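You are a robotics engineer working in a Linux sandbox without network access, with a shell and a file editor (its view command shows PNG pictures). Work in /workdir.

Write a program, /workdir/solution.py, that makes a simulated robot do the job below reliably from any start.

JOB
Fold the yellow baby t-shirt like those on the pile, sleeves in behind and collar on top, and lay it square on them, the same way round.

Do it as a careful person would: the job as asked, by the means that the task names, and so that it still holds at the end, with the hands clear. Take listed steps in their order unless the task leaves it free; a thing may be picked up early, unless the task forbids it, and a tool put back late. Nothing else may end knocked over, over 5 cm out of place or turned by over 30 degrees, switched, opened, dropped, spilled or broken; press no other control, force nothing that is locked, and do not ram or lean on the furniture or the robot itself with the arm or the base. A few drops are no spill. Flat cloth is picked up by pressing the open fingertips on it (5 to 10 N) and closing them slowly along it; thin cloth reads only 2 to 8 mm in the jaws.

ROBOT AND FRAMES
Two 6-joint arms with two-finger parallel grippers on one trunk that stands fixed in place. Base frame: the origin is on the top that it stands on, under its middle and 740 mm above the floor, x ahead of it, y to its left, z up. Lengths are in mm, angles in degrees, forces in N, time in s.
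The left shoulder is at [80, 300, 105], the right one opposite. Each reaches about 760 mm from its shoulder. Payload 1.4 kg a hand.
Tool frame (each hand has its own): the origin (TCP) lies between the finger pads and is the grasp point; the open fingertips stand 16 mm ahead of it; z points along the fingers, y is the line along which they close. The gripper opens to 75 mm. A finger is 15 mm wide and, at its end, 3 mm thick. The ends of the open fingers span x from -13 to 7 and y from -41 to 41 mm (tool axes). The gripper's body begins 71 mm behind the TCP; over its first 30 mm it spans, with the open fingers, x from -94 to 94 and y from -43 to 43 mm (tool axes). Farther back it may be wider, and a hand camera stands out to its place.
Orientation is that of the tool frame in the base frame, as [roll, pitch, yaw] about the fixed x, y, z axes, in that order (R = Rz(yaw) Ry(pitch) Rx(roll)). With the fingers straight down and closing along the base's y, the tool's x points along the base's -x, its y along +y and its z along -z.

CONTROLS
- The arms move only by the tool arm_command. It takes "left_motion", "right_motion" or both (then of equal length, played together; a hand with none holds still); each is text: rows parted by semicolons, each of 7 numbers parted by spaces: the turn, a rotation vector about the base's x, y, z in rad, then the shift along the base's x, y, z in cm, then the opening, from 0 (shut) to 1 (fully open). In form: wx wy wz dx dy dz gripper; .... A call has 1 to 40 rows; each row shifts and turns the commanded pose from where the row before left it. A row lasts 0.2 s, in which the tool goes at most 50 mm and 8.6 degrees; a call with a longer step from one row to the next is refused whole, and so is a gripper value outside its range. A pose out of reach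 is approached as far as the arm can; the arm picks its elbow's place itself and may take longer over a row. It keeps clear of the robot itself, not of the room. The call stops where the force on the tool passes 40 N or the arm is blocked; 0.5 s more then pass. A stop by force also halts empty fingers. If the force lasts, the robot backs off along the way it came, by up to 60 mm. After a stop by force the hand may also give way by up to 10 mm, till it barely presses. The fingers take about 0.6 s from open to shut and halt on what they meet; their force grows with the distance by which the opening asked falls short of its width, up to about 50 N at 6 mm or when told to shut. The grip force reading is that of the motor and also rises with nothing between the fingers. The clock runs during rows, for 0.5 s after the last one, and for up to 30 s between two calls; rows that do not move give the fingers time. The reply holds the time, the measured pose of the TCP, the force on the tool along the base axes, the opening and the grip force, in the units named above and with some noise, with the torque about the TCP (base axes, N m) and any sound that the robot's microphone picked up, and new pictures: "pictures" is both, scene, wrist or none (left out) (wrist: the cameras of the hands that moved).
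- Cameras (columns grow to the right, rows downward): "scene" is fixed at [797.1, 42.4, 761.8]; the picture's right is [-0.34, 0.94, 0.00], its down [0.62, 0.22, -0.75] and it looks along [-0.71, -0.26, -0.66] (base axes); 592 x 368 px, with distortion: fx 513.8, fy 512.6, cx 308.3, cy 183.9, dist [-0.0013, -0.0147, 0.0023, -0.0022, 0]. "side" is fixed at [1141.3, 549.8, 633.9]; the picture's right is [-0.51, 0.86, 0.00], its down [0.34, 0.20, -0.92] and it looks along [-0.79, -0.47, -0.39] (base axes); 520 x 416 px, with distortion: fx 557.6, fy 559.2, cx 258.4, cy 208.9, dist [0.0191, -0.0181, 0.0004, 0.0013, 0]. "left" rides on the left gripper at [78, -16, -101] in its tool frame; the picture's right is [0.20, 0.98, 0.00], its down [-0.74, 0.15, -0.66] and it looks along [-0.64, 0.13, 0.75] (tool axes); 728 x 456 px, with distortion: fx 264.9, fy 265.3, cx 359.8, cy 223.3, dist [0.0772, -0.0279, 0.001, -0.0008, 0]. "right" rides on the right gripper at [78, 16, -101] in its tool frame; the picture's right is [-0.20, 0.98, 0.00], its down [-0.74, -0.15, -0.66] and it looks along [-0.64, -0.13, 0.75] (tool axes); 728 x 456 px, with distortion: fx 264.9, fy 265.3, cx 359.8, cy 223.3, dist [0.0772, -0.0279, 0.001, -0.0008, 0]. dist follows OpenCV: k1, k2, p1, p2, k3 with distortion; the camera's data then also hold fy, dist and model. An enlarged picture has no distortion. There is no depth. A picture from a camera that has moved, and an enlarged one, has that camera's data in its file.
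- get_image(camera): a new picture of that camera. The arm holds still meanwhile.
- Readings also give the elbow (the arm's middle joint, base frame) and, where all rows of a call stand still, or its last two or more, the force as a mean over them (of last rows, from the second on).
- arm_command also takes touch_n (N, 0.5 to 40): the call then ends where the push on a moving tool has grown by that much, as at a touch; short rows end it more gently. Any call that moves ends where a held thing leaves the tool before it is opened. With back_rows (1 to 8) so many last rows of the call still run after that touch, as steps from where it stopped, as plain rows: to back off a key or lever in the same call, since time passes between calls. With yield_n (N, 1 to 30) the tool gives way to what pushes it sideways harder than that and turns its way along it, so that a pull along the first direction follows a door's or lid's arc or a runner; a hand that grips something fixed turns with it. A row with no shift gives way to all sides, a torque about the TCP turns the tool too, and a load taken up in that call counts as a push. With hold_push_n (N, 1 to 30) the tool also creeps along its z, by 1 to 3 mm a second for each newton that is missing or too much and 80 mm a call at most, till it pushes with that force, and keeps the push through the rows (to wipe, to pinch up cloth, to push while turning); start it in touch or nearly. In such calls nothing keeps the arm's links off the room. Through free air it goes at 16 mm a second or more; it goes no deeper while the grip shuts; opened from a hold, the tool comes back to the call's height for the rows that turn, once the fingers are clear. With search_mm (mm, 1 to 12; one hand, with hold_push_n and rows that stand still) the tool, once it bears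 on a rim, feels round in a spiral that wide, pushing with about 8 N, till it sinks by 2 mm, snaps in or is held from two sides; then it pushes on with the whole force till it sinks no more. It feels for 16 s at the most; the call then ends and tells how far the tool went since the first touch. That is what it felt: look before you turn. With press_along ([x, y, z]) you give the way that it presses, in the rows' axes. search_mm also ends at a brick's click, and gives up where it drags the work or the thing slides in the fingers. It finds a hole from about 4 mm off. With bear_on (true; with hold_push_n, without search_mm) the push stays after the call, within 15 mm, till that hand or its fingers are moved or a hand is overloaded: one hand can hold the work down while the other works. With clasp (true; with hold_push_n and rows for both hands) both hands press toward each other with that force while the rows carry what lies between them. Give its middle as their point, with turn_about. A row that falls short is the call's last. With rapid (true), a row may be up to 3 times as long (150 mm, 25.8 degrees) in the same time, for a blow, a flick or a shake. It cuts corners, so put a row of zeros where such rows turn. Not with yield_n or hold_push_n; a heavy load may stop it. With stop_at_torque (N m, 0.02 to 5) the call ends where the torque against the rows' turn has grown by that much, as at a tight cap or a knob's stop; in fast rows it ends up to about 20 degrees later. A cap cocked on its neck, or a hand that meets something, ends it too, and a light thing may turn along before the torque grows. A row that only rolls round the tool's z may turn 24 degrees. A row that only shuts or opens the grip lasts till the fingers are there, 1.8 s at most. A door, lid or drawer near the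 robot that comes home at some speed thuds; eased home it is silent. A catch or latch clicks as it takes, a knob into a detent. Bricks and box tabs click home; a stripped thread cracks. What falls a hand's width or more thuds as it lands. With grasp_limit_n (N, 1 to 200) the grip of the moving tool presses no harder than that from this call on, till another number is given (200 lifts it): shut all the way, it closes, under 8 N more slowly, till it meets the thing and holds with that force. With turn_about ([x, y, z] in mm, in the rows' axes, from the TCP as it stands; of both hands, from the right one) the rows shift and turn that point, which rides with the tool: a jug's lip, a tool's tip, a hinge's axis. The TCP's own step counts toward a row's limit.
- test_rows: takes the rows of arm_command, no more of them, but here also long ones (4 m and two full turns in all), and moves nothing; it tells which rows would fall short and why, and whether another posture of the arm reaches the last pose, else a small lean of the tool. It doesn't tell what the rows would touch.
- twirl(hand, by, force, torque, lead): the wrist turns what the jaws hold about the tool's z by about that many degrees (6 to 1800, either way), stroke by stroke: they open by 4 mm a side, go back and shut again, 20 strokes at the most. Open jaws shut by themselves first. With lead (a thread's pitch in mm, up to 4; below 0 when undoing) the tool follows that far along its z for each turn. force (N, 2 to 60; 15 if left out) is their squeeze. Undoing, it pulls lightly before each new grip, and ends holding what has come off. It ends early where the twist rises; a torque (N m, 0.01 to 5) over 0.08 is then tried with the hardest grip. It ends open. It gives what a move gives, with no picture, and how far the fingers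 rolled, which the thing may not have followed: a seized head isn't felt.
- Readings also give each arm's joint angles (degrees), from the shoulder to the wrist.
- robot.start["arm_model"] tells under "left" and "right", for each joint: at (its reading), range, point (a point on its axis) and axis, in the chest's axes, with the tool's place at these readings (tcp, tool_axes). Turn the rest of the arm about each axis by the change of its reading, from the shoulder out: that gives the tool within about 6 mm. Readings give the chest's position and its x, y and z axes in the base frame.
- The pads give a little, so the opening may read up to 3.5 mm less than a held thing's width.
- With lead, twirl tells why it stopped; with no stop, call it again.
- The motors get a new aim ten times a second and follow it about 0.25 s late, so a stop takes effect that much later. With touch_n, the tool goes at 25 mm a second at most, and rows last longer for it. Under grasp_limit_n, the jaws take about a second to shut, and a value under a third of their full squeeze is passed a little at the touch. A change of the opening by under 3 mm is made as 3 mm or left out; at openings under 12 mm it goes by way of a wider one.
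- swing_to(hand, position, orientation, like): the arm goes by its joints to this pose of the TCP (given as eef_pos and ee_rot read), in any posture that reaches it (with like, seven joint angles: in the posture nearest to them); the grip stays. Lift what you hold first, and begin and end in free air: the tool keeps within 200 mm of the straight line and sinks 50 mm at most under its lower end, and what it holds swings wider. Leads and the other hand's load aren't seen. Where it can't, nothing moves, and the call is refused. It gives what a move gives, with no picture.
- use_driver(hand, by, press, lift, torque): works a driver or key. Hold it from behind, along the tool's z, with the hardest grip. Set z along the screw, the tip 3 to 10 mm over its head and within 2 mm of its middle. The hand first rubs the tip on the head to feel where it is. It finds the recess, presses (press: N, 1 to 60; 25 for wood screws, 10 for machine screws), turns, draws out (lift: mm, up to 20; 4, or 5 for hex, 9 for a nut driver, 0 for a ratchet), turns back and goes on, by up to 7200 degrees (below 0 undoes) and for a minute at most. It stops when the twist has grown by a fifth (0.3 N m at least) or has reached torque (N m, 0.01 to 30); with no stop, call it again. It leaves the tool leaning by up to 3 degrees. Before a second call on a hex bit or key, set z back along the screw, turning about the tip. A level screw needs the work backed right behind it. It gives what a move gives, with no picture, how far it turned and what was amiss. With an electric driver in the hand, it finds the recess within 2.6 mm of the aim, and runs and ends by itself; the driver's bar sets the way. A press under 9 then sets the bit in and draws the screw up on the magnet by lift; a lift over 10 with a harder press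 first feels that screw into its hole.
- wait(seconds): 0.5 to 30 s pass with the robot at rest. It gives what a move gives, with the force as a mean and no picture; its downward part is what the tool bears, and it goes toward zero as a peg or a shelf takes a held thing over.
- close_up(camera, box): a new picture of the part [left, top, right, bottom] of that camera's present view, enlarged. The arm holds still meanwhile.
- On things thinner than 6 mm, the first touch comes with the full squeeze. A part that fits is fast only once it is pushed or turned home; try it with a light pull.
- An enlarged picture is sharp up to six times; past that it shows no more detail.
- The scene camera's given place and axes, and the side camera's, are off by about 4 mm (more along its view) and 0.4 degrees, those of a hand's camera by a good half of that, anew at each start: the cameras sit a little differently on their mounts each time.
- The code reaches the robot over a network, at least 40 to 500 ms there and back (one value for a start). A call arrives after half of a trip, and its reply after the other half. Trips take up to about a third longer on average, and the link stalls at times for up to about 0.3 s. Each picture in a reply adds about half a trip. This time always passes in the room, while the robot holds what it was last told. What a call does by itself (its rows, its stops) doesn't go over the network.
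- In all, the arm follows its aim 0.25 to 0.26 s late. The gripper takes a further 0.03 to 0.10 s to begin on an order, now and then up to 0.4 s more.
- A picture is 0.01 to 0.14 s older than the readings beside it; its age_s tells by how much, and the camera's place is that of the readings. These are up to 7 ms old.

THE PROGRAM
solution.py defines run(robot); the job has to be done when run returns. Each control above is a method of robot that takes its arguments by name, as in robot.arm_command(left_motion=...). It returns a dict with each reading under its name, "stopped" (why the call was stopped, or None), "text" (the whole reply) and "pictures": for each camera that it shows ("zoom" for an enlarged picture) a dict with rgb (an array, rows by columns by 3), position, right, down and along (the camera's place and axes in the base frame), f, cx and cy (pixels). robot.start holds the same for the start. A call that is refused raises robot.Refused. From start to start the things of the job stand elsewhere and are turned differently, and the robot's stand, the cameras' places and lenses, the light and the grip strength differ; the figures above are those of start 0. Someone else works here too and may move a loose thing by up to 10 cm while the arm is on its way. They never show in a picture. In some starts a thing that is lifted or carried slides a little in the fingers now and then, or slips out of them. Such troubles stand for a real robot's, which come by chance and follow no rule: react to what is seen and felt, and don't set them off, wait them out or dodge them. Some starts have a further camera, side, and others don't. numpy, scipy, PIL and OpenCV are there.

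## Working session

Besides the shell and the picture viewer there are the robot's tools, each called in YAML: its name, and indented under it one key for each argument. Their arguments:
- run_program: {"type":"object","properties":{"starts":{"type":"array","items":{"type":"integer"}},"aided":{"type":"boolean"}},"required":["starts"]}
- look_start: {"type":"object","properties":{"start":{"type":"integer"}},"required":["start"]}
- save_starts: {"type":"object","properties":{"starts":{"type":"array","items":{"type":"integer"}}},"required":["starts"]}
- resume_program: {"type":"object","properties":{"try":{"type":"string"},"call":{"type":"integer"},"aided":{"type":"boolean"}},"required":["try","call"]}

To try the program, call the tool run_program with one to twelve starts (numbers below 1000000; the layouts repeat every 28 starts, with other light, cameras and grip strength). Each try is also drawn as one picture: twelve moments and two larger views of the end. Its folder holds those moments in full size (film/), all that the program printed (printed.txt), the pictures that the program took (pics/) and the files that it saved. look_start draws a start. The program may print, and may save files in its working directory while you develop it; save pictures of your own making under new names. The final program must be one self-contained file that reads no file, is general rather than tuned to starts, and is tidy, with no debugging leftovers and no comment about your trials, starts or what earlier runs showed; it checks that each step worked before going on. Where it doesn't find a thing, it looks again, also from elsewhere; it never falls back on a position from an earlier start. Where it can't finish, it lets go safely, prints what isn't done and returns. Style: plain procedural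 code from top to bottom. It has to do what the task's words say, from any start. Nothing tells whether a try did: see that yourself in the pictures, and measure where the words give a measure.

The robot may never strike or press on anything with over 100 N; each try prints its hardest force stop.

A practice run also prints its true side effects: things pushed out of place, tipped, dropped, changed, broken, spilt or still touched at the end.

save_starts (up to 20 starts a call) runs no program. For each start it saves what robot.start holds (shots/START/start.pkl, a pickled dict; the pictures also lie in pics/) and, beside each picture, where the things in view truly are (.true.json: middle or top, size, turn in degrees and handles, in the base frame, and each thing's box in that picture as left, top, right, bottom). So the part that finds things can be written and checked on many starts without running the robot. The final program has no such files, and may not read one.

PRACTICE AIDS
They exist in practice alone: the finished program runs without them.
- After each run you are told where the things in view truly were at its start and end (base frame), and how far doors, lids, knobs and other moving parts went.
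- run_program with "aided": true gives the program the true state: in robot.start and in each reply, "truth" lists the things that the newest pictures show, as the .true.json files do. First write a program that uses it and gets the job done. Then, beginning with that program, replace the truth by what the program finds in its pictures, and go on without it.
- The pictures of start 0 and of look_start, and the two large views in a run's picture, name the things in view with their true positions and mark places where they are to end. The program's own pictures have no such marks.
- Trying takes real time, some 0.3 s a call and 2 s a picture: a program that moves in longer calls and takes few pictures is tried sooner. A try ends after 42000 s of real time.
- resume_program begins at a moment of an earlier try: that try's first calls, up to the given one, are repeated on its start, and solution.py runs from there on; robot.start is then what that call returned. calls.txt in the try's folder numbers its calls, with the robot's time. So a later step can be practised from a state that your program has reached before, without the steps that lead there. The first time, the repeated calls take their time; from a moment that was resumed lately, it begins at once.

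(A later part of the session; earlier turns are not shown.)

```bash
cd /workdir; cat src/act.py src/main0.py src/dbg.py
```

```text
# ---------------------------------------------------------------- planning a pinch and a carry

SCOOP = 0.2  # this tilt for each mm of cloth sets the outer finger on the table while the inner one is on the cloth
PINCH = 2  # the number of the stop at which the fingers close
# Releases, as steps of (back against the hand's tilt, up, share of that tilt, opening).
BRUSH_OFF = (0.0, 0.0, 1.0, 24.0), (8.0, 2.0, 1.0, 40.0), (18.0, 10.0, 0.6, 56.0), (8.0, 70.0, 0.6, 56.0)
SLIP_OFF = (0.0, 0.0, 1.0, 24.0), (0.0, 2.0, 1.0, 30.0), (7.0, 10.0, 1.0, 36.0), (35.0, 55.0, 1.0, 36.0)
LIFT_OFF = (0.0, 0.0, 1.0, 16.0), (0.0, 2.0, 1.0, 26.0), (3.0, 10.0, 1.0, 28.0), (15.0, 55.0, 0.7, 32.0)
SIDE_OFF = (0.0, 0.0, 1.0, 14.0), (2.0, 2.0, 1.0, 20.0), (14.0, 12.0, 1.0, 22.0), (30.0, 55.0, 0.7, 26.0)
STAND_OFF = (0.0, 0.0, 1.0, 0.0), (0.0, 5.0, 1.0, 0.0), (0.0, 20.0, 1.0, 0.0), (0.0, 75.0, 1.0, 0.0)


def stop(xy, z, turn=0.0, tilt=(0.0, 0.0)):
    """A place of the fingertips, with the hand's turn since the pinch and its wished tilt."""
    return [xy[0], xy[1], z, turn, *tilt]


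def floor_at(spot):
    return PILE_HEIGHT * (np.abs(into(state["pile"], spot)) < state["pile size"] / 2).all()


def action(spots, inwards, ways, release, opening=44.0, slack=25.0, thick=10.0, edge=True):
    """A job for each spot: pinch there, closing along inward give or take slack, carry along way, and release.

    With edge the inner finger is set on the spot; without, the fingers close on it from the two sides.
    """
    stops = [np.array([stop(spot, floor_at(spot) + z) for spot in spots])
             for z in (thick + 65.0, thick + 14.0, 0.0, 14.0)]
    marks = [PINCH]
    for goal in np.swapaxes(np.array(ways, float), 0, 1):
        count = max(length((goal - stops[-1])[:, :3]).max() / 146.0, np.abs(goal - stops[-1])[:, 3].max() / 25.0)
        stops += list(np.linspace(stops[-1], goal, int(count) + 2)[1:])
        marks.append(len(stops) - 1)
    openings = np.r_[opening * (np.arange(len(stops)) <= PINCH), [step[3] for step in release]]
    stops += [goal + [stop(-back * unit(tilt), rise, 0.0, (share - 1.0) * tilt) for tilt in goal[:, 4:]]
              for back, rise, share, _ in release]
    return [dict(number=i, spot=np.asarray(spots[i], float), end=goal[i, :2], inward=unit(inwards[i]), stops=own,
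                 marks=marks, opening=opening, openings=openings, slack=slack, thick=thick, edge=edge)
            for i, own in enumerate(np.swapaxes(stops, 0, 1))]


def yaw_for(hand, job, sense):
    way = bearing(hand, job["spot"])
    return way + wrap(heading(job["inward"]) - 90.0 * (sense + 1 - job["edge"]) - way)


def slant_of(sense, angles):
    yaw, lean, tilt = np.moveaxis(angles, -1, 0)
    return lean[..., None] * toward(yaw) + sense * tilt[..., None] * toward(yaw + 90.0)


def route_for(job, sense, angles):
    """A hand's places and axes for its (yaw, lean, tilt) at each stop."""
    axes = tool_axes(angles[..., 0], slant_of(sense, angles))
    places = tcp_for(job["stops"][:, :3], axes, job["openings"])
    if job["edge"]:
        places[..., :PINCH + 1, :2] -= sense * toward(angles[..., :PINCH + 1, 0] + 90.0) * job["opening"] / 2.0
    return places, axes


def awkwardness(hand, job, sense, angles):
    stops, (yaw, lean, tilt) = job["stops"], np.moveaxis(angles, -1, 0)
    twist = yaw - stops[:, 3]
    steady = np.r_[0.3, 1.0, 1.5, 0.3, np.full(len(stops) - 5, 0.12)]
    return np.concatenate([0.02 * lean, 0.02 * tilt, 0.05 * lean[..., [PINCH]],
                           0.15 * ((slant_of(sense, angles) * unit(stops[:, 4:])).sum(-1) - length(stops[:, 4:])),
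                           0.08 * (yaw[..., [PINCH]] - yaw_for(hand, job, sense)),
                           0.05 * (twist[..., -8:] - twist[..., [PINCH]]),
                           *(steady * np.diff(angle) for angle in (twist, lean, tilt))], -1)


def planned(jobs, senses):
    """The plan for these jobs of the hands with the least awkward angles that leave the arms room, or None."""
    count = len(next(iter(jobs.values()))["stops"])
    if len(jobs) == 2 and unit((jobs["left"]["stops"] - jobs["right"]["stops"])[:, :2])[:, 1].min() < -0.75:
        return None
    start, free = np.zeros((2, count, len(jobs), 3))
    for i, (hand, job) in enumerate(jobs.items()):
        ways, yaw = bearing(hand, job["stops"]), yaw_for(hand, job, senses[i])
        if abs(yaw - ways[PINCH]) > 112.0 + job["slack"]:
            return None
        rolls = np.clip(yaw + job["stops"][:, 3] - ways, -100.0, 100.0)
        start[:, i] = np.c_[ways + rolls, 20.0 * toward(-rolls) * [1.0, senses[i]]]
        free[:, i] = min(3.0 * job["slack"], 100.0), 80.0, 80.0
        start[PINCH, i], free[PINCH, i] = (yaw, 10.0, SCOOP * job["thick"] * job["edge"]), (job["slack"], 37.0, 0.1)

    def routes(x):
        angles = x.reshape(*x.shape[:-1], *start.shape)
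        return {hand: route_for(jobs[hand], senses[i], angles[..., i, :]) for i, hand in enumerate(jobs)}

    def room(x):
        own, balls = zip(*(room_for(hand, *route) for hand, route in routes(x).items()))
        apart = gaps(*balls, *(arm_balls(hand, PARKED[hand]) for hand in HANDS if hand not in jobs))
        return np.concatenate([*own, (apart - state["apart"]) / 2.0], -1)

    def cramped(x):
        return 2.0 * np.maximum(0.0, 5.5 - room(x))

    def awkward(x):
        angles = x.reshape(*x.shape[:-1], *start.shape)
        return np.concatenate([awkwardness(hand, jobs[hand], senses[i], angles[..., i, :])
                               for i, hand in enumerate(jobs)], -1)

    def slopes(x):
        by_stop = cramped(x + 0.01 * np.tile(np.eye(start[0].size), count)) - cramped(x)
        by_angle = awkward(x + 0.01 * np.eye(len(x))) - awkward(x)
        return np.vstack([block_diag(*np.moveaxis(by_stop, 0, -1)), by_angle.T]) / 0.01

    fit = least_squares(lambda x: np.r_[cramped(x).ravel(), awkward(x)], start.ravel(), slopes,
                        ((start - free).ravel(), (start + free).ravel()), ftol=3e-3, max_nfev=40)
    note_why(list(jobs), senses, round(fit.cost), room(fit.x).min(1).round(), room(fit.x).argmin(1))
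    for hand, (places, axes) in routes(fit.x).items():
        tips = places[PINCH] + (FINGERTIPS + np.outer(SIDES, [0.0, jobs[hand]["opening"] / 2, 0.0])) @ axes[PINCH].T
        if clear_of_things(tips).min() < 15.0 and not floor_at(jobs[hand]["spot"]):
            return None
    return dict(cost=fit.cost, jobs=jobs, senses=senses, routes=routes(fit.x)) if room(fit.x).min() > 1.5 else None


def first_plan(actions, most=np.inf, orders=None):
    """The best plan, with the hands in one of these orders or in any, for the first action that has one; else None."""
    for jobs in actions:
        plans = [planned(dict(zip(hands, jobs)), senses) for hands in orders or itertools.permutations(HANDS, len(jobs))
                 for senses in itertools.product(SIDES, repeat=len(jobs))]
        plans = [plan for plan in plans if plan and plan["cost"] < most]
        if plans:
            return min(plans, key=lambda plan: plan["cost"])
    return None


def replanned(plan, actions):
    """The plan for the first of these actions that the hands can do with the same grips; else None."""
    plans = (planned({hand: jobs[job["number"]] for hand, job in plan["jobs"].items()}, plan["senses"])
             for jobs in actions)
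    return next(filter(None, plans), None)


# ---------------------------------------------------------------- pinching and carrying

def holds(hand):
    return width(hand) > 1.0 and state["last"][hand + "_grip_force"] > 3.5


def let_go(hands):
    poses = {hand: pose(hand) for hand in hands}
    move({hand: [(p + (rise + 22.0 * abs(axes[2, 1])) * UP, axes, 44.0) for rise in (0.0, 2.0, 30.0)]
          for hand, (p, axes) in poses.items()})


def put_down():
    """Lowers whatever the hands still hold, and lets go of it."""
    poses = {hand: pose(hand) for hand in HANDS if holds(hand)}
    if poses:
        move({hand: [(at(p, min(p[2], PILE_HEIGHT + 50.0)), axes, 0.0)] for hand, (p, axes) in poses.items()})
        let_go(poses)


def pinch(jobs, routes, deeper, longer):
    """Presses the open fingertips on the cloth, that much deeper in and longer, and closes them along it."""
    def over(hand, shift):
        places, axes = routes[hand]
        return places[PINCH] + shift + at(deeper * jobs[hand]["inward"], 0.0), axes[PINCH], jobs[hand]["opening"]

    if not (move({hand: [over(hand, (job["thick"] + 14.0) * UP)] for hand, job in jobs.items()})
            and move({hand: [over(hand, at(0.8 * lag(hand), z)) for z in (14.0, 0.0)] for hand in jobs})):
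        return
    rows = {}
    for hand, job in jobs.items():
        wide, count = job["opening"], round(job["opening"] / 12.0)
        along = at(routes[hand][1][PINCH, :, 1], 0.0)
        along *= 1.0 if along[:2] @ job["inward"] > 0 else -1.0
        rows[hand] = [(np.zeros(3), 0.5 * along * side, wide) for side in (-1, 1) * 2 * longer]
        rows[hand] += [(np.zeros(3), (0.45 * wide / count if job["edge"] and i < count else 1.2 * (-1) ** i) * along,
                        max(0.0, 1.0 - (i + 1) / count) * wide) for i in range(count + 1)]
    if not send(rows, hold_push_n=9.0, press_along=[0, 0, -1]):
        move({hand: [(pose(hand)[0] + rise * UP, pose(hand)[1], 0.0) for rise in (1.0, 2.0, 3.0)] for hand in jobs})


def go_over(plan):
    """Takes the hands over the plan's spots; gives their cameras."""
    goals = {hand: joints_for(hand, places[0], axes[0])[0] for hand, (places, axes) in plan["routes"].items()}
    return views_from({**PARKED, **goals}, max(job["opening"] for job in plan["jobs"].values()))


def approach(plan, mask):
    """Goes over the plan's spots; tells whether the shirt still lies as in mask."""
    keep(plan, mask)
    jobs, cameras = plan["jobs"].values(), go_over(plan)
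    height = floor_at(points_of(mask).mean(0)) + 0.6 * max(job["thick"] for job in jobs)
    state["moved"] = has_moved(mask, cameras, height) and not state["moved"]
    say("MOVED" * int(state["moved"]))
    return not state["moved"]


def grab(plan, mask, step=4.0):
    """Pinches the plan's spots, a step farther in after each miss; tells whether all hands hold."""
    jobs, routes = plan["jobs"], plan["routes"]
    if not approach(plan, mask):
        return False
    for attempt in range(3):
        pinch(jobs, routes, attempt * step, 1 + attempt)
        jobs = {hand: job for hand, job in jobs.items() if not holds(hand)}
        if not jobs:
            state["apart"] = APART
            return True
        say("MISSED", *jobs)
        let_go(jobs)
    let_go(routes)
    return False


def stops_of(plan, first, last):
    """The numbers of the stops that lead from one stop of the action's way to another; 0 is the pinch."""
    marks = next(iter(plan["jobs"].values()))["marks"]
    return list(range(marks[first] + 1, marks[last] + 1))


def paths_of(plan, numbers):
    return {hand: [(places[i], axes[i], plan["jobs"][hand]["openings"][i]) for i in numbers]
            for hand, (places, axes) in plan["routes"].items()}


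def carry(plan, first=0, last=-1, **options):
    """Carries the cloth along a part of the way, also if some of it slips out; tells whether all hands still hold."""
    routes, numbers = plan["routes"], stops_of(plan, first, last)
    for attempt in range(4):
        if not numbers or move(paths_of(plan, numbers), **options):
            return all(map(holds, routes))
        nearest = np.argmin(sum(length(places[numbers] - pose(hand)[0]) for hand, (places, _) in routes.items()))
        numbers = numbers[nearest + 1:]
    return False


def finish(plan, first=0):
    """Carries the cloth to the end of the way and lets go."""
    carry(plan, first)
    say("  held", all(map(holds, plan["routes"])))
    if not move(paths_of(plan, range(-4, 0))):
        let_go(plan["routes"])


def slide(mask, spots, ends):
    """Presses the shut fingers on two spots of the shirt and slides it over the table till they are at ends."""
    ways = [[stop(end, 0.0)] for end in ends]
    plan = first_plan([action(spots, ends - spots, ways, STAND_OFF, 0.0, slack=90.0, edge=False)])
    if plan and approach(plan, mask):
        move(paths_of(plan, [PINCH - 1]))
        move(paths_of(plan, [PINCH]))
        if move(paths_of(plan, [PINCH] * 4 + [-4]), speed=14.0, hold_push_n=5.0, press_along=[0, 0, -1]):
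            move(paths_of(plan, [-2, -1]))
        else:
            let_go(HANDS)


# ---------------------------------------------------------------- the job

def run(robot):
    begin(robot)
    try:
        if not (calibrate() or calibrate()):
            raise Failed("the hands' cameras cannot be calibrated on the arms' base plates")
        find_table()
        while True:
            with suppress(Rumpled):
                mask, frame = flatten()
                frame = fold(mask, frame)
                long = turn_over(frame)
                stack(long)
                check_stack()
                break
        print("The t-shirt lies folded on the pile.")
    except (Failed, robot.Refused) as failure:
        with suppress(robot.Refused):
            put_down()
        print("Not done: the t-shirt is not neatly folded and stacked:", failure)
    say("END", state["steps"], int(time.time() - T0))

import time, pickle, json, traceback
np.set_printoptions(precision=0, suppress=True, linewidth=200)
T0 = time.time()
def say(*a):
    if a == ('',): return
    with open('log.txt', 'a') as f: print(*[round(float(x), 2) if isinstance(x, (float, np.floating)) else x for x in a], file=f)
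def log(rows, options, r):
    s = ' | '.join('%s %s lag%s F%s w%.1f/%d' % (h[0], np.round(pose(h)[0] + pose(h)[1] @ FINGERTIPS).astype(int), np.round(lag(h)).astype(int), np.round(r[h + '_wrist_force']).astype(int), width(h), r[h + '_grip_force']) for h in rows)
    keys = tuple(k + ':' for k in r if 'reach' not in k and 'sound' not in k) + ('left joints allow', 'right joints allow')
    extra = [l for l in r['text'].split('\n') if l.strip() and not l.startswith(keys)]
    say('  t%.1f real%.0f n%d %s %s %s' % (r['time_s'], time.time() - T0, len(next(iter(rows.values()))), s, 'PUSH' * ('hold_push_n' in options), ('!! ' + ' '.join(extra)[:300]) * bool(extra)))
    note(r)
def note(r):
    for t in r.get('truth', []) or []:
        if t['name'] == 'baby t-shirt': state['truth'] = t
        if t['name'].startswith('folded'): state.setdefault('piles', {})[int(t['centre'][2] > 20)] = [int(v) for v in (*t['centre'][:2], t['yaw'])]
def note_why(*a): state['why'] = state.get('why', [])[-30:] + [a]
def why():
    for w in state.pop('why', []): say('WHY', *w)
def merged(cameras):
    out = np.zeros(CELLS + (3,))
    for c in cameras[::-1]:
        rgb, seen = top_view(c); out[seen] = rgb[seen]
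    out[(state['clear'] > 1) & (state['clear'] < 2.5)] = (0, 2, 2)
    return out
def shown(rgb, mask=None, marks=()):
    im = np.clip(rgb * 125, 0, 255).astype(np.uint8).copy()
    if mask is not None: im[mask & ~grown(mask, -1)] = (255, 0, 255)
    for k, m in enumerate(marks):
        c = cell(m); cv2.circle(im, (int(c[1]), int(c[0])), 5, [(255, 0, 0), (0, 0, 255), (0, 255, 0), (0, 255, 255), (255, 255, 255), (0, 0, 0)][k % 6], -1)
    (x0, y0), (x1, y1) = cell([60, -440]), cell([540, 240])
    return im[x0:x1, y0:y1][::-1, ::-1]
def keep_views(tag, cameras, **more):
    n = state['kept'] = state.get('kept', 0) + (tag != 'held'); name = 'top%02d_%s' % (n, tag) if tag != 'held' else 'held%02d_%04d' % (n, state['last']['time_s'])
    pickle.dump(dict(cameras=cameras, state={k: v for k, v in state.items() if k not in ('robot', 'last', 'why', 'cameras', 'clear')}, taken=np.packbits(state['clear'] < 1), time=state['last']['time_s'], **more), open(name + '.pkl', 'wb'))
    return name
LIMIT = 6600
def keep_cameras(cameras):
    state['cameras'] = cameras
    if time.time() - T0 > LIMIT: raise Failed('practice time is up')
def keep(plan, mask):
    tag = [f.name for f in traceback.extract_stack() if f.name not in ('keep', 'approach', 'grab', 'lay', '<listcomp>')][-1] if plan else 'end'; jobs = [plan['jobs'][h] for h in HANDS if h in plan['jobs']] if plan else []
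    name = keep_views(tag, state['cameras'], plan=plan)
    cv2.imwrite(name + '.png', shown(merged(state['cameras']), mask, [j['spot'] for j in jobs] + [j['end'] for j in jobs])[:, :, ::-1])
    t = state.get('truth')
    say('KEPT', name, 't', state['last']['time_s'], 'area', int(mask.sum()), 'cost', plan and round(plan['cost']), t and [np.round(t[k]).astype(int).tolist() for k in ('own_corners', 'neck', 'top_z')] or '', state.get('piles', ''))
def zoom(point, size, cam='side'):
    if cam not in state['robot'].start['pictures'] and state['robot'].start['time_s'] < 1: cam = 'scene'
    c = look(cam); u, v = project(c, point); r = size / 2 * c['lens'][0, 0] / length(point - c['position']); h, w = c['rgb'].shape[:2]
    u, v = np.clip(u, r * 1.25, w - r * 1.25), np.clip(v, r, h - r)
    return state['robot'].close_up(camera=cam, box=[int(u - r * 1.25), int(v - r), int(u + r * 1.25), int(v + r)])
```

```bash
cd /workdir; cat src/top.py src/fit.py; cat tools/hl.py tools/ed.py
```

```text
# ---------------------------------------------------------------- the table seen from above

def cell(xy):
    return tuple(np.clip(np.round(np.asarray(xy)[..., :2] - CORNER).astype(int), 0, np.array(CELLS) - 1).T)


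def points_of(mask):
    return np.argwhere(mask) + CORNER


def grown(mask, radius):
    change = cv2.dilate if radius > 0 else cv2.erode
    return change(mask.astype(np.uint8), disc(abs(radius))) > 0


def distance_to(mask):
    return cv2.distanceTransform((~mask).astype(np.uint8), cv2.DIST_L2, 5).clip(0.0, 999.0).astype(float)


def largest(mask):
    labels, count = ndimage.label(mask)
    return labels == 1 + np.argmax(np.bincount(labels.ravel())[1:]) if count else mask


def robot_mask(camera):
    """The pixels in which the arms or the mast may hide the table."""
    mask = own_hand_mask(camera).astype(np.uint8)
    groups = [(np.linspace([0, 0, 20], [0, 0, 800], 40), np.r_[48, 45, 42, 35, np.full(36, 26.0)])]
    for hand in HANDS:
        centres, radii = arm_balls(hand, joints(hand))
        count = 15 if hand == camera["hand"] else None
        groups.append((centres[:count], np.clip(radii[:count], 26.0, 44.0)))
    around = np.array([toward(a) for a in range(0, 360, 30)])
    for centres, radii in groups:
        for centre, radius in zip(centres, radii):
            way = unit(centre - camera["position"])
            across = unit(np.cross(way, [0.3, 0.5, 0.8]))
            rim = project(camera, centre + radius * around @ np.array([across, np.cross(way, across)]))
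            if (rim[:, 0] > -5e3).all():
                cv2.fillConvexPoly(mask, rim.astype(np.int32), 1)
    return mask > 0


def top_view(camera, height=6.0):
    """The picture drawn onto a level plane, its colours as multiples of the table's grey, and what is seen of it."""
    if "hidden" not in camera:
        camera["hidden"] = robot_mask(camera)
    xs, ys = (CORNER[i] + np.arange(0, CELLS[i], 4) + 1.5 for i in (0, 1))
    grid = np.stack(np.broadcast_arrays(xs[:, None], ys, height), -1)
    pixels = project(camera, grid).astype(np.float32)
    pixels = np.nan_to_num(cv2.resize(np.where(pixels < -5e3, np.nan, pixels), CELLS[::-1]), nan=-1e4)
    rgb = cv2.remap(camera["rgb"], pixels, None, cv2.INTER_LINEAR).astype(np.float32) + 1.0
    clear = np.pad(~camera["hidden"][3:-3, 3:-3], 3).astype(np.uint8)
    seen = cv2.remap(clear, pixels, None, cv2.INTER_NEAREST) > 0
    if "grey" not in camera:
        (x0, y0), (x1, y1) = cell([100, -600]), cell([400, 450])
        sample = rgb[x0:x1:4, y0:y1:4][seen[x0:x1:4, y0:y1:4]]
        known = state["grey"].get(camera["hand"], np.full(3, 128.0))
        warmth = np.log(sample[:, 1] / sample[:, 2] * known[2] / known[1])
        if camera["hand"] not in state["grey"] and len(sample):
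            warmth -= np.percentile(warmth, 15)
        table = sample[(np.abs(warmth) < 0.07) & (sample[:, 0] > 0.55 * known[0])]
        camera["grey"] = known
        if len(table) > 500:
            camera["grey"] = np.median(table[table[:, 0] < 1.3 * np.percentile(table[:, 0], 15)], axis=0)
    return rgb / camera["grey"], seen


def is_yellow(rgb):
    return (rgb[..., 1] > 1.52 * rgb[..., 2]) & (rgb[..., 0] > 0.85 * rgb[..., 1]) & (rgb[..., 0] > 0.12)


def cloth_in(camera, height):
    """The shirt's cells in a camera's top view, with its print, and the cells that the camera sees."""
    rgb, seen = top_view(camera, height)
    yellow = is_yellow(rgb) & seen
    between = distance_to(distance_to(yellow) > 30.0) > 30.0
    white = rgb[..., 2] > min(1.3, 245.0 / camera["grey"][2])
    return ndimage.binary_fill_holes(grown(grown(yellow | (between & white), 3), -3)) & seen, seen


def has_moved(mask, cameras, height):
    """Whether the cameras see the shirt clearly beside the place that mask gives."""
    views = [cloth_in(camera, height) for camera in cameras]
    votes = sum(2.0 * cloth - seen for cloth, seen in views)[::3, ::3].astype(np.float32)
    matches = cv2.matchTemplate(np.pad(votes, 40), mask[::3, ::3].astype(np.float32), cv2.TM_CCORR)
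    misfit = votes.clip(0.0).sum() - matches
    say("  gone", 3 * (np.array(np.unravel_index(misfit.argmin(), misfit.shape)) - 40), int(misfit.min()), int(misfit[39:42, 39:42].min()))
    return misfit.min() < 0.6 * misfit[39:42, 39:42].min() - 60.0


def shirt_mask(cameras, height=8.0):
    """Where the shirt is in all cameras that see the place; the first two give its outline."""
    some, every = np.zeros(CELLS, bool), np.ones(CELLS, bool)
    for i, camera in enumerate(cameras):
        cloth, seen = cloth_in(camera, height)
        some |= cloth
        every &= (cloth if i < 2 else grown(cloth, 4)) | ~seen
    return ndimage.binary_fill_holes(largest(grown(grown(some & every, -2), 2)))


# ---------------------------------------------------------------- shapes

# The flat t-shirt as (u, v): u runs from the hem to the collar, v from the middle to the side.
SHIRT_LENGTH, HALF_WIDTH = 325.0, 122.0
SIDES = (1.0, -1.0)
PILE_HEIGHT = 40.0
NECKLINE = (50.5, 1.0), (38.5, 0.4), (60.0, -1.0)  # radii about the front neckline's middle, and how dark they are
CLEAR_COLLAR = 0.7


def box(frame, u, v):
    """The cells between these limits of a frame's two coordinates."""
    corners = out_of(frame, [(u[0], v[0]), (u[1], v[0]), (u[1], v[1]), (u[0], v[1])]) - CORNER
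    eighths = np.round(8 * corners[:, ::-1]).astype(np.int32)
    return cv2.fillConvexPoly(np.zeros(CELLS, np.uint8), eighths, 1, shift=3) > 0


def extent(mask, frame, axis, place):
    """The least and the greatest coordinate of the mask along one axis of the frame, at this place on the other."""
    points = into(frame, points_of(mask))
    off = np.abs(points[:, 1 - axis] - place)
    return np.percentile(points[off < off.min() + 5.0, axis], [0.3, 99.7])


def edge_at(mask, frame, u, side):
    return (side * extent(mask, frame, 1, u)).max()


def corners_of(mask):
    """The outline's corners on the table, counter-clockwise: (point, direction into the cloth, angle)."""
    rim = max(cv2.findContours(mask.astype(np.uint8), cv2.RETR_EXTERNAL, cv2.CHAIN_APPROX_NONE)[0], key=len)
    rim = ndimage.gaussian_filter1d(rim[:, 0, ::-1] + CORNER, 2.0, axis=0, mode="wrap")
    before, after = unit(np.roll(rim, 40, 0) - rim), unit(np.roll(rim, -40, 0) - rim)
    angles = (heading(before) - heading(after)) % 360.0
    sharpest = (angles == ndimage.minimum_filter1d(angles, 61, mode="wrap")) & (angles < 150.0)
    on_table = rim[:, 0] < state["edge"] + 8.0
    return [(rim[i], unit(before[i] + after[i]), angles[i]) for i in np.flatnonzero(sharpest & on_table)]


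def hem_in(mask, held):
    """The frame in the middle of an end that is as wide, straight and square as the hem, or None.

    An end between the places where the hands have let go needs to fit less well.
    """
    found = []
    for (a, _, one), (b, _, other) in itertools.permutations(corners_of(mask), 2):
        narrow = HALF_WIDTH - 6.0 - length(a - b) / 2
        if -18.0 < narrow < 28.0 and max(abs(one - 93.0), abs(other - 93.0)) < 35.0:
            frame = frame_at((a + b) / 2, heading(b - a) + 90.0)
            bends = [extent(mask, frame, 0, v)[0] for v in (-75.0, -25.0, 25.0, 75.0)]
            sides = [edge_at(mask, frame, u, side) - HALF_WIDTH + 4.0 for u in (35.0, 75.0) for side in SIDES]
            slope, start = np.polyfit((-75.0, -25.0, 25.0, 75.0), bends, 1)
            known = len(held) == 2 and length(np.mean(held, 0) - frame[0]) < 50.0
            found.append((max(np.abs(bends).max(), 0.7 * np.abs(sides).max(), narrow) - 8.0 * known,
                          frame_at(out_of(frame, (start, 0.0)), heading(frame[1][0]) - np.degrees(slope))))
    misfit, frame = min(found, key=lambda hem: hem[0], default=(np.inf, None))
    return frame if misfit < 20.0 and mask.sum() > 42000 else None


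def neck_in(mask, frame):
    """How far beside the axis of the hem's frame the middle between the collar's two points lies."""
    ends = ndimage.grey_closing([extent(mask, frame, 0, v)[1] for v in np.arange(-84.0, 85.0, 2.0)], 13)
    peaks = 2.0 * ends[7:-7] - ends[:-14] - ends[14:]
    return 2.0 * np.argmax(peaks[:-42] + peaks[42:]) - 28.0


def print_area(camera, mask, height):
    """How much of the white print on the chest shows."""
    rgb, seen = top_view(camera, height)
    return (grown(mask, -3) & seen & ~is_yellow(rgb) & (rgb[..., 1] > 0.9)).sum()


def is_face_up(cameras, mask, hem):
    """Whether the body shows its print or, with the shoulders turned over onto it, these show no front neckline."""
    if extent(mask, hem, 0, 0.0)[1] < SHIRT_LENGTH - 60.0:
        return collar_in(cameras[:2], mask, 15.0, heading(-hem[1][0]) + np.array([-20.0, 0.0, 20.0]))[1] < CLEAR_COLLAR
    return print_area(cameras[0], mask, 6.0) > 600


def table_edge(camera):
    """How far ahead the table's grey top ends."""
    rgb, seen = top_view(camera, 0.0)
    (x0, y0), (_, y1) = cell([350.0, -300.0]), cell([350.0, 40.0])
    grey = np.abs(np.log(rgb[..., 0] / rgb[..., 2])) < 0.18
    bare = seen & ~is_yellow(rgb)
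    other = (bare & ~grey)[x0:, y0:y1].sum(1) > (bare & grey)[x0:, y0:y1].sum(1) + 10
    return min(350.0 + np.argmax(np.r_[other, True]), FARTHEST)


def basket_cells(camera):
    """The cells within a bright rim that stands on the table."""
    rgb, seen = top_view(camera, 54.0)
    light = np.log(cv2.GaussianBlur(rgb[..., 0], (0, 0), 2.0))
    rim = (cv2.morphologyEx(light, cv2.MORPH_GRADIENT, disc(4)) > 0.18) & (light > 0.15)
    rim &= grown(seen, -6) & (distance_to(cloth_in(camera, 54.0)[0]) > 10.0)
    rim[cell([state["edge"] - 45.0, 0.0])[0]:] = False
    found = np.zeros(CELLS, bool)
    labels, count = ndimage.label(distance_to(rim) < 24.0)
    for label in range(1, count + 1):
        hull = cv2.convexHull(cv2.findNonZero((rim & (labels == label)).astype(np.uint8)))
        if cv2.contourArea(hull) > 6000:
            inside = cv2.fillConvexPoly(np.zeros(CELLS, np.uint8), hull, 1) > 0
            found |= inside & (1.015 < np.median(rgb[inside, 0] / rgb[inside, 1]) < 1.15)
    return found


def pile_cells(camera):
    """The cells of the pile's pale green top in a camera's view, and those in which it would show."""
    rgb, seen = top_view(camera, PILE_HEIGHT - 12.0)
    red, green, blue = np.moveaxis(cv2.GaussianBlur(rgb, (0, 0), 1.5), -1, 0)
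    seen = seen & ~grown(is_yellow(rgb), 5)
    return grown(grown((green > 1.04 * red) & (green > 1.04 * blue) & (green > 0.5) & seen, -3), 3), seen


def fitted_box(votes, size, frame, inertia=0.0):
    """The frame near this one in which a box of that size gathers the most votes, less inertia per mm or degree."""
    def cost(x):
        return inertia * length(x - start) - votes[box(frame_at(x[:2], x[2]), *np.outer(size, (-0.5, 0.5)))].sum()

    start = np.r_[frame[0], heading(frame[1][0])]
    simplex = start + np.vstack([np.zeros(3), np.diag([15.0, 15.0, 5.0])])
    fit = minimize(cost, start, method="Nelder-Mead", options=dict(initial_simplex=simplex, xatol=0.3, fatol=10.0))
    return frame_at(fit.x[:2], fit.x[2])


def pile_in(camera):
    """The frame in the middle of the pile, pointing to its collar, and its size; None unless all of it shows."""
    found, seen = pile_cells(camera)
    found = ndimage.binary_fill_holes(largest(grown(grown(found, 6), -6)))
    if not 15000 < found.sum() < 36000 or (grown(found, 4) & ~seen).sum() > 300:
        return None
    middle, _, turn = cv2.minAreaRect(points_of(found).astype(np.float32))
    light = cv2.GaussianBlur(np.log(top_view(camera, PILE_HEIGHT - 2.0)[0].sum(2)), (0, 0), 2.0)
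    grooves = np.maximum(cv2.morphologyEx(light, cv2.MORPH_BLACKHAT, disc(11)) - 0.03, 1e-6) * grown(found, -12)
    collar = heading(ndimage.center_of_mass(grooves) + CORNER - middle)
    frame = frame_at(middle, turn + 90.0 * np.round(wrap(collar - turn) / 90.0))
    size = np.sqrt(12.0) * into(frame, points_of(found)).std(0)
    return fitted_box(2.0 * found - 1.0, size, frame), size


def arc(radius, facing, span):
    """A filter that averages over an arc about its middle."""
    kernel = np.zeros((121, 121), np.float32)
    points = 60 + radius * toward(facing + np.linspace(-span, span, 200))
    np.add.at(kernel, tuple(np.round(points).astype(int).T), 1 / 200)
    return kernel


def collar_in(cameras, mask, height, facings):
    """The frame in the middle of a front neckline within the mask, pointing away from the chest, and its clarity."""
    (x0, y0), (x1, y1) = cell(points_of(mask).min(0) - 20.0), cell(points_of(mask).max(0) + 20.0)
    found = []
    for camera in cameras:
        rgb, seen = top_view(camera, height)
        light = cv2.GaussianBlur(np.log(rgb[x0:x1, y0:y1, :2].sum(2)), (0, 0), 1.0)
        lines = np.clip(cv2.morphologyEx(light, cv2.MORPH_BLACKHAT, disc(5)) / 0.12, 0.0, 1.0)
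        lines *= (grown(mask, -2) & seen)[x0:x1, y0:y1]
        thick = cv2.GaussianBlur(cv2.dilate(lines, disc(1)), (0, 0), 1.0)
        for facing in facings:
            seam = sum(weight * arc(radius, facing + 180.0, 80.0) for radius, weight in NECKLINE)
            score = cv2.filter2D(thick, -1, seam, borderType=cv2.BORDER_CONSTANT)
            middle = CORNER + (x0, y0) + np.unravel_index(score.argmax(), score.shape)
            found.append((frame_at(middle, facing), score.max()))
    return max(found, key=lambda collar: collar[1])
# hauls: packet before, at the pause, result
exec(open('/workdir/tools/P.py').read())
say=lambda *a:None
def crop(rgb,frame,marks=(),H=135,k=1.1):
    uv=np.stack(np.meshgrid(np.arange(H,-H,-1/k),np.arange(H*.77,-H*.77,-1/k),indexing='ij'),-1); q=(out_of(frame,uv)-CORNER).astype(np.float32)
    im=cv2.remap(np.clip(rgb*120,0,255).astype(np.uint8),q[...,1],q[...,0],cv2.INTER_LINEAR); im[::6,im.shape[1]//2]=(0,0,255)
    for m in marks: u,v=into(frame,m[:2]); cv2.circle(im,(int((H*.77-v)*k),int((H-u)*k)),3,(255,0,0),-1)
    return im
R=[]
def show(tag,C,hold,E,pile):
    m=shirt_mask(C,18.); packet,size=packet_in(m,TURNED); cen=into(packet,points_of(m)).mean(0)
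    p,a=hold['tool']; tip=p+a@FINGERTIPS; m2=shirt_mask(E,58.); p2,s2=packet_in(m2,heading(pile[1][0]))
    col=collar_in(C,m,25.,heading(packet[1][0])+np.array([-15.,0,15]))[0]
    print(tag,'packet',packet[0],round(heading(packet[1][0])),size,'centroid',cen,'collar',into(packet,col[0]),'ends',extent(m,packet,1,30.),extent(m,packet,1,130.),'| pile',round(heading(pile[1][0])),'tip',into(pile,tip[:2]),'yaw',round(wrap(2*(heading(a[:2,1])-heading(pile[1][0])))/2),'lean',np.degrees(pile[1]@a[:2,2]),'| turn',round(wrap(heading(p2[1][0])-heading(pile[1][0]))),'end',into(pile,p2[0]),'tip in packet',into(p2,tip[:2])[1].round())
    R.append(np.vstack([crop(top_view(C[0],22)[0],(out_of(packet,(85,0)),packet[1]),[out_of(packet,(18,0))]),crop(top_view(hold,55)[0],pile,[tip]),crop(top_view(E[3],62)[0],pile,[tip])]))
for r,n in (('076_start243',10),('076_start247',14),('077_start259',11)):
    hold=load('%s/top%02d'%(r,n+1))['cameras'][2]; E=load('%s/top%02d'%(r,n+2))['cameras']; C=load('%s/top%02d'%(r,n))['cameras']; show(r[-3:],C,hold,E,state['pile'])
for r,ns in (('078_start266',[16]),('078_start271',[18,32,44,58])):
    d='/workdir/runs/'+r; P=open_run(d)
    for n in ns:
        C=cams(d,P[n-2]); pile=state['pile']; k=next(k for k in range(P[n-2][1],P[n-1][0]) if os.path.exists('%s/pics/%03d_right.json'%(d,k)) and not os.path.exists('%s/pics/%03d_left.json'%(d,k)))
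        os.system('cd %s/pics; ln -s %03d_left.json %03d_left.json; ln -s %03d_left.png %03d_left.png'%(d,k-1,k,k-1,k)); state['last']=reply_of(d,k); os.system('rm %s/pics/%03d_left.*'%(d,k))
        hold=cameras_in(state['last'])[1]; top_view(hold); show(r[-3:],C,hold,cams(d,P[n-1]),pile)
montage(R,8)
import os; os.chdir('/workdir')
def sub(f,*pairs):
    s=open('src/'+f.replace('.py','')+'.py').read()
    for a,b in zip(pairs[::2],pairs[1::2]):
        assert s.count(a)==1,(f,a,s.count(a)); s=s.replace(a,b)
    open('src/'+f.replace('.py','')+'.py','w').write(s)
def cut(f,a,b,new):
    s=open('src/'+f.replace('.py','')+'.py').read(); i=s.index(a); j=s.index(b,i) if b else len(s); open('src/'+f.replace('.py','')+'.py','w').write(s[:i]+new+s[j:])
```

View /workdir/view/a.png

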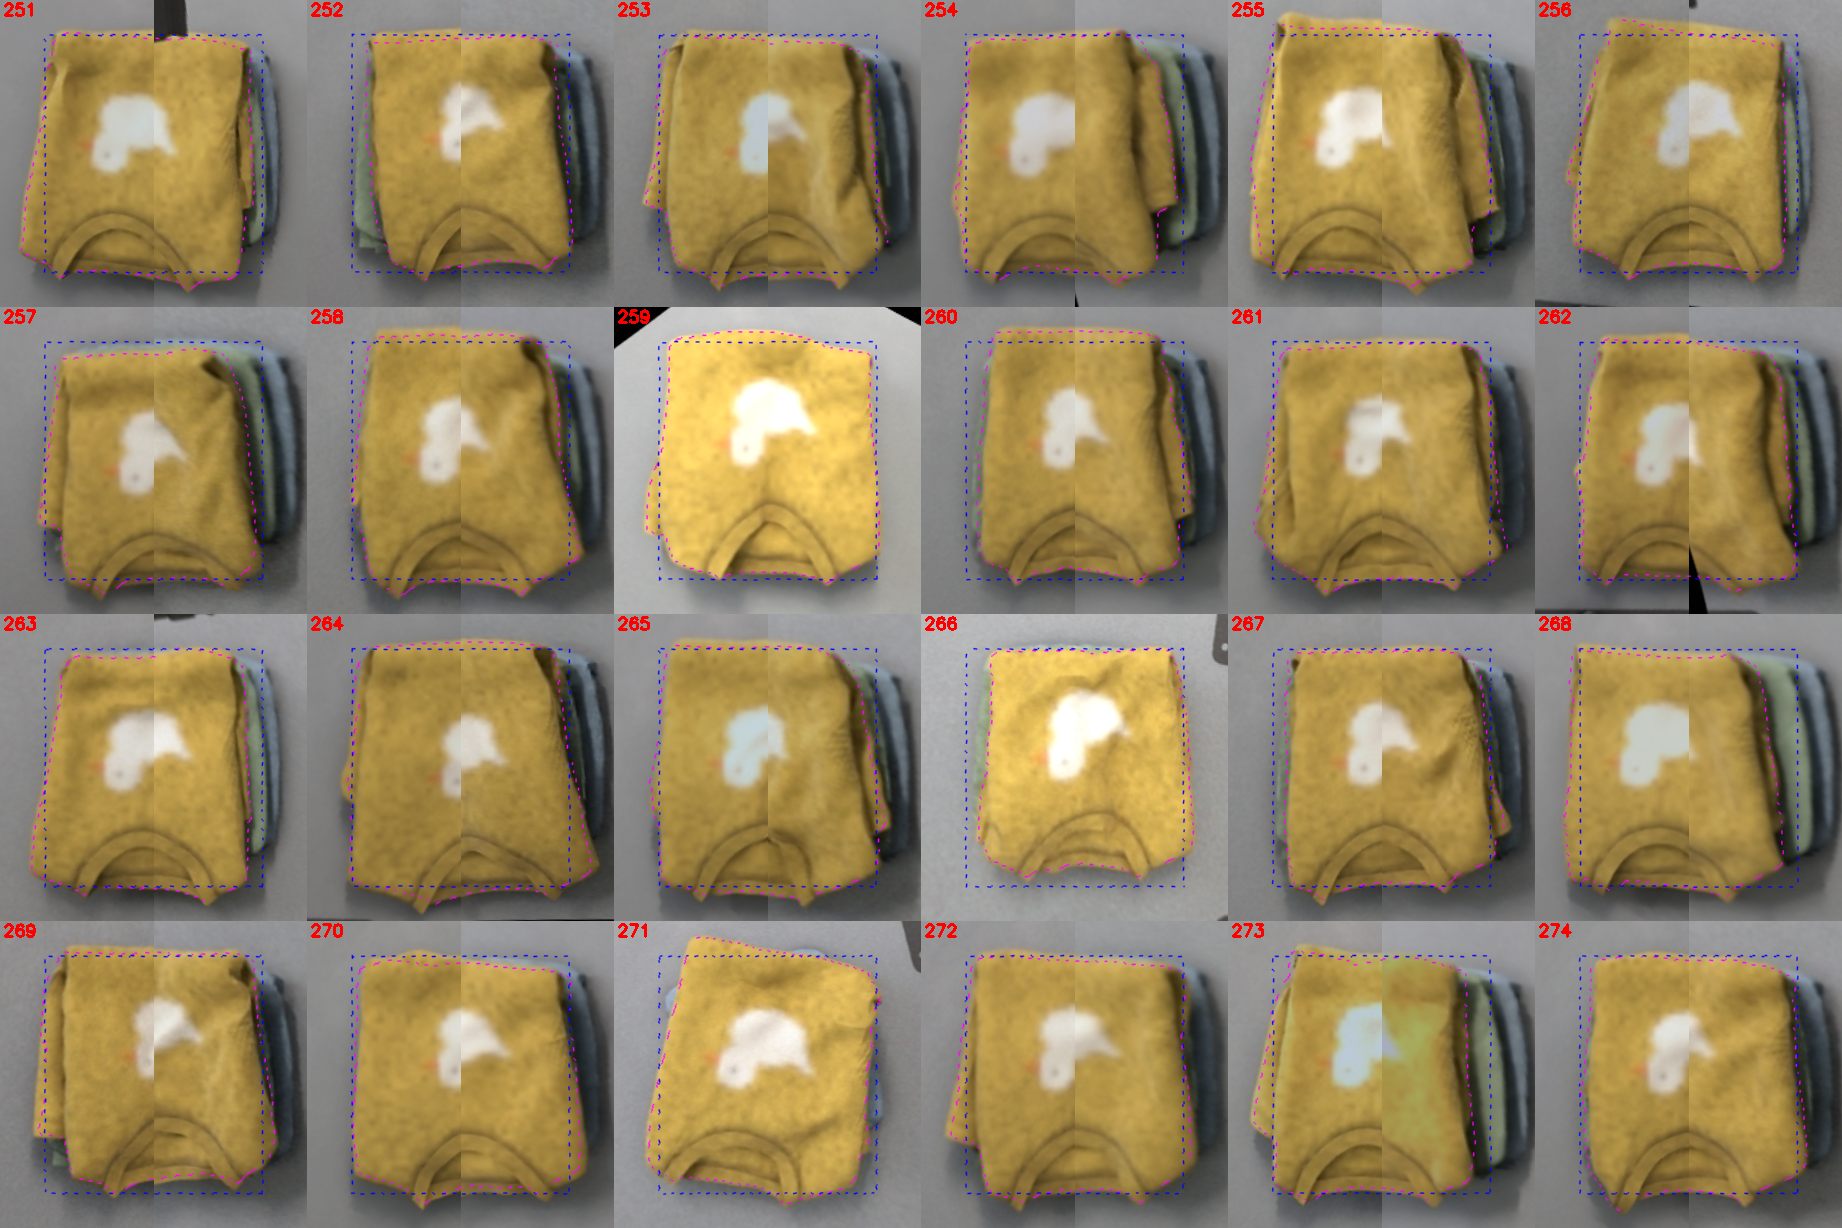

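```bash
cd /workdir; cat src/res.py; ls runs | tail -40 | tr '\n' ' '
```

```text
RESUMES = {177.1: ({'left': [0.077, 0.774, 0.599, -2.836, 0.004, 3.219, -7.718, -1.045, -0.311, -0.19, 0.103, 0.025, 5.044, -1.069, -4.851], 'right': [-0.193, 0.614, 0.539, -1.052, 0.422, -2.779, -0.964, 1.933, -0.337, -0.198, -0.344, -0.046, 1.673, 1.698, -7.814]}, {'right': [175.0, 162.5, 148.0], 'left': [174.0, 168.0, 160.0]}, 441.0, 725.0, [241.49950313175378, 197.12933479309157], -179.0428699357455, [161.49444592078711, 150.64010785938785]), 211.0: ({'left': [-0.045, 0.766, -0.159, 2.878, 0.858, 1.944, 12.267, -1.541, -5.887, 0.183, 0.091, -0.004, 0.411, 0.514, -5.051], 'right': [0.215, 0.443, 0.291, -2.178, -1.153, -1.118, -7.09, 2.493, -1.072, -0.04, -0.001, -0.014, -1.595, 0.022, -2.983]}, {'right': [150.0, 148.0, 144.0], 'left': [123.0, 120.0, 119.0]}, 419.0, 725.0, [225.4536731621318, 217.84197679931123], -179.2183716937411, [161.47649143213587, 151.962385105111]), 233.4: ({'left': [-0.349, 0.701, 1.075, -7.992, -0.111, 1.012, -27.352, 2.428, 6.022, -0.177, -0.272, -0.012, 0.717, 0.539, -5.878], 'right': [-0.316, 0.856, 0.475, -0.075, 1.697, 3.509, 3.623, -5.349, -3.968, 0.151, 0.24, 0.041, -1.65, -1.31, -3.18]}, {'right': [150.0, 139.0, 124.0], 'left': [95.0, 91.0, 83.0]}, 575.0, 575.0, [98.06271242959909, -520.1487108439944], -2.7500327707888146, [161.04661233140612, 151.84804572488756])}
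def resume(robot):
    begin(robot); note(robot.start)
    errors, grey, edge, farthest, xy, way, size = RESUMES[min(RESUMES, key=lambda t: abs(t - robot.start['time_s']))]
    state['errors'] = {h: np.array(e) for h, e in errors.items()}
    state['grey'] = {h: np.array(e) for h, e in grey.items()}
    state.update(edge=edge, farthest=farthest, pile=frame_at(xy, way)); state['pile size'] = np.array(size)
072_start238 073_start201 074_start206 075_start201 076_start239 076_start240 076_start241 076_start242 076_start243 076_start244 076_start245 076_start246 076_start247 076_start248 076_start249 076_start250 077_start251 077_start252 077_start253 077_start254 077_start255 077_start256 077_start257 077_start258 077_start259 077_start260 077_start261 077_start262 078_start263 078_start264 078_start265 078_start266 078_start267 078_start268 078_start269 078_start270 078_start271 078_start272 078_start273 078_start274 
```

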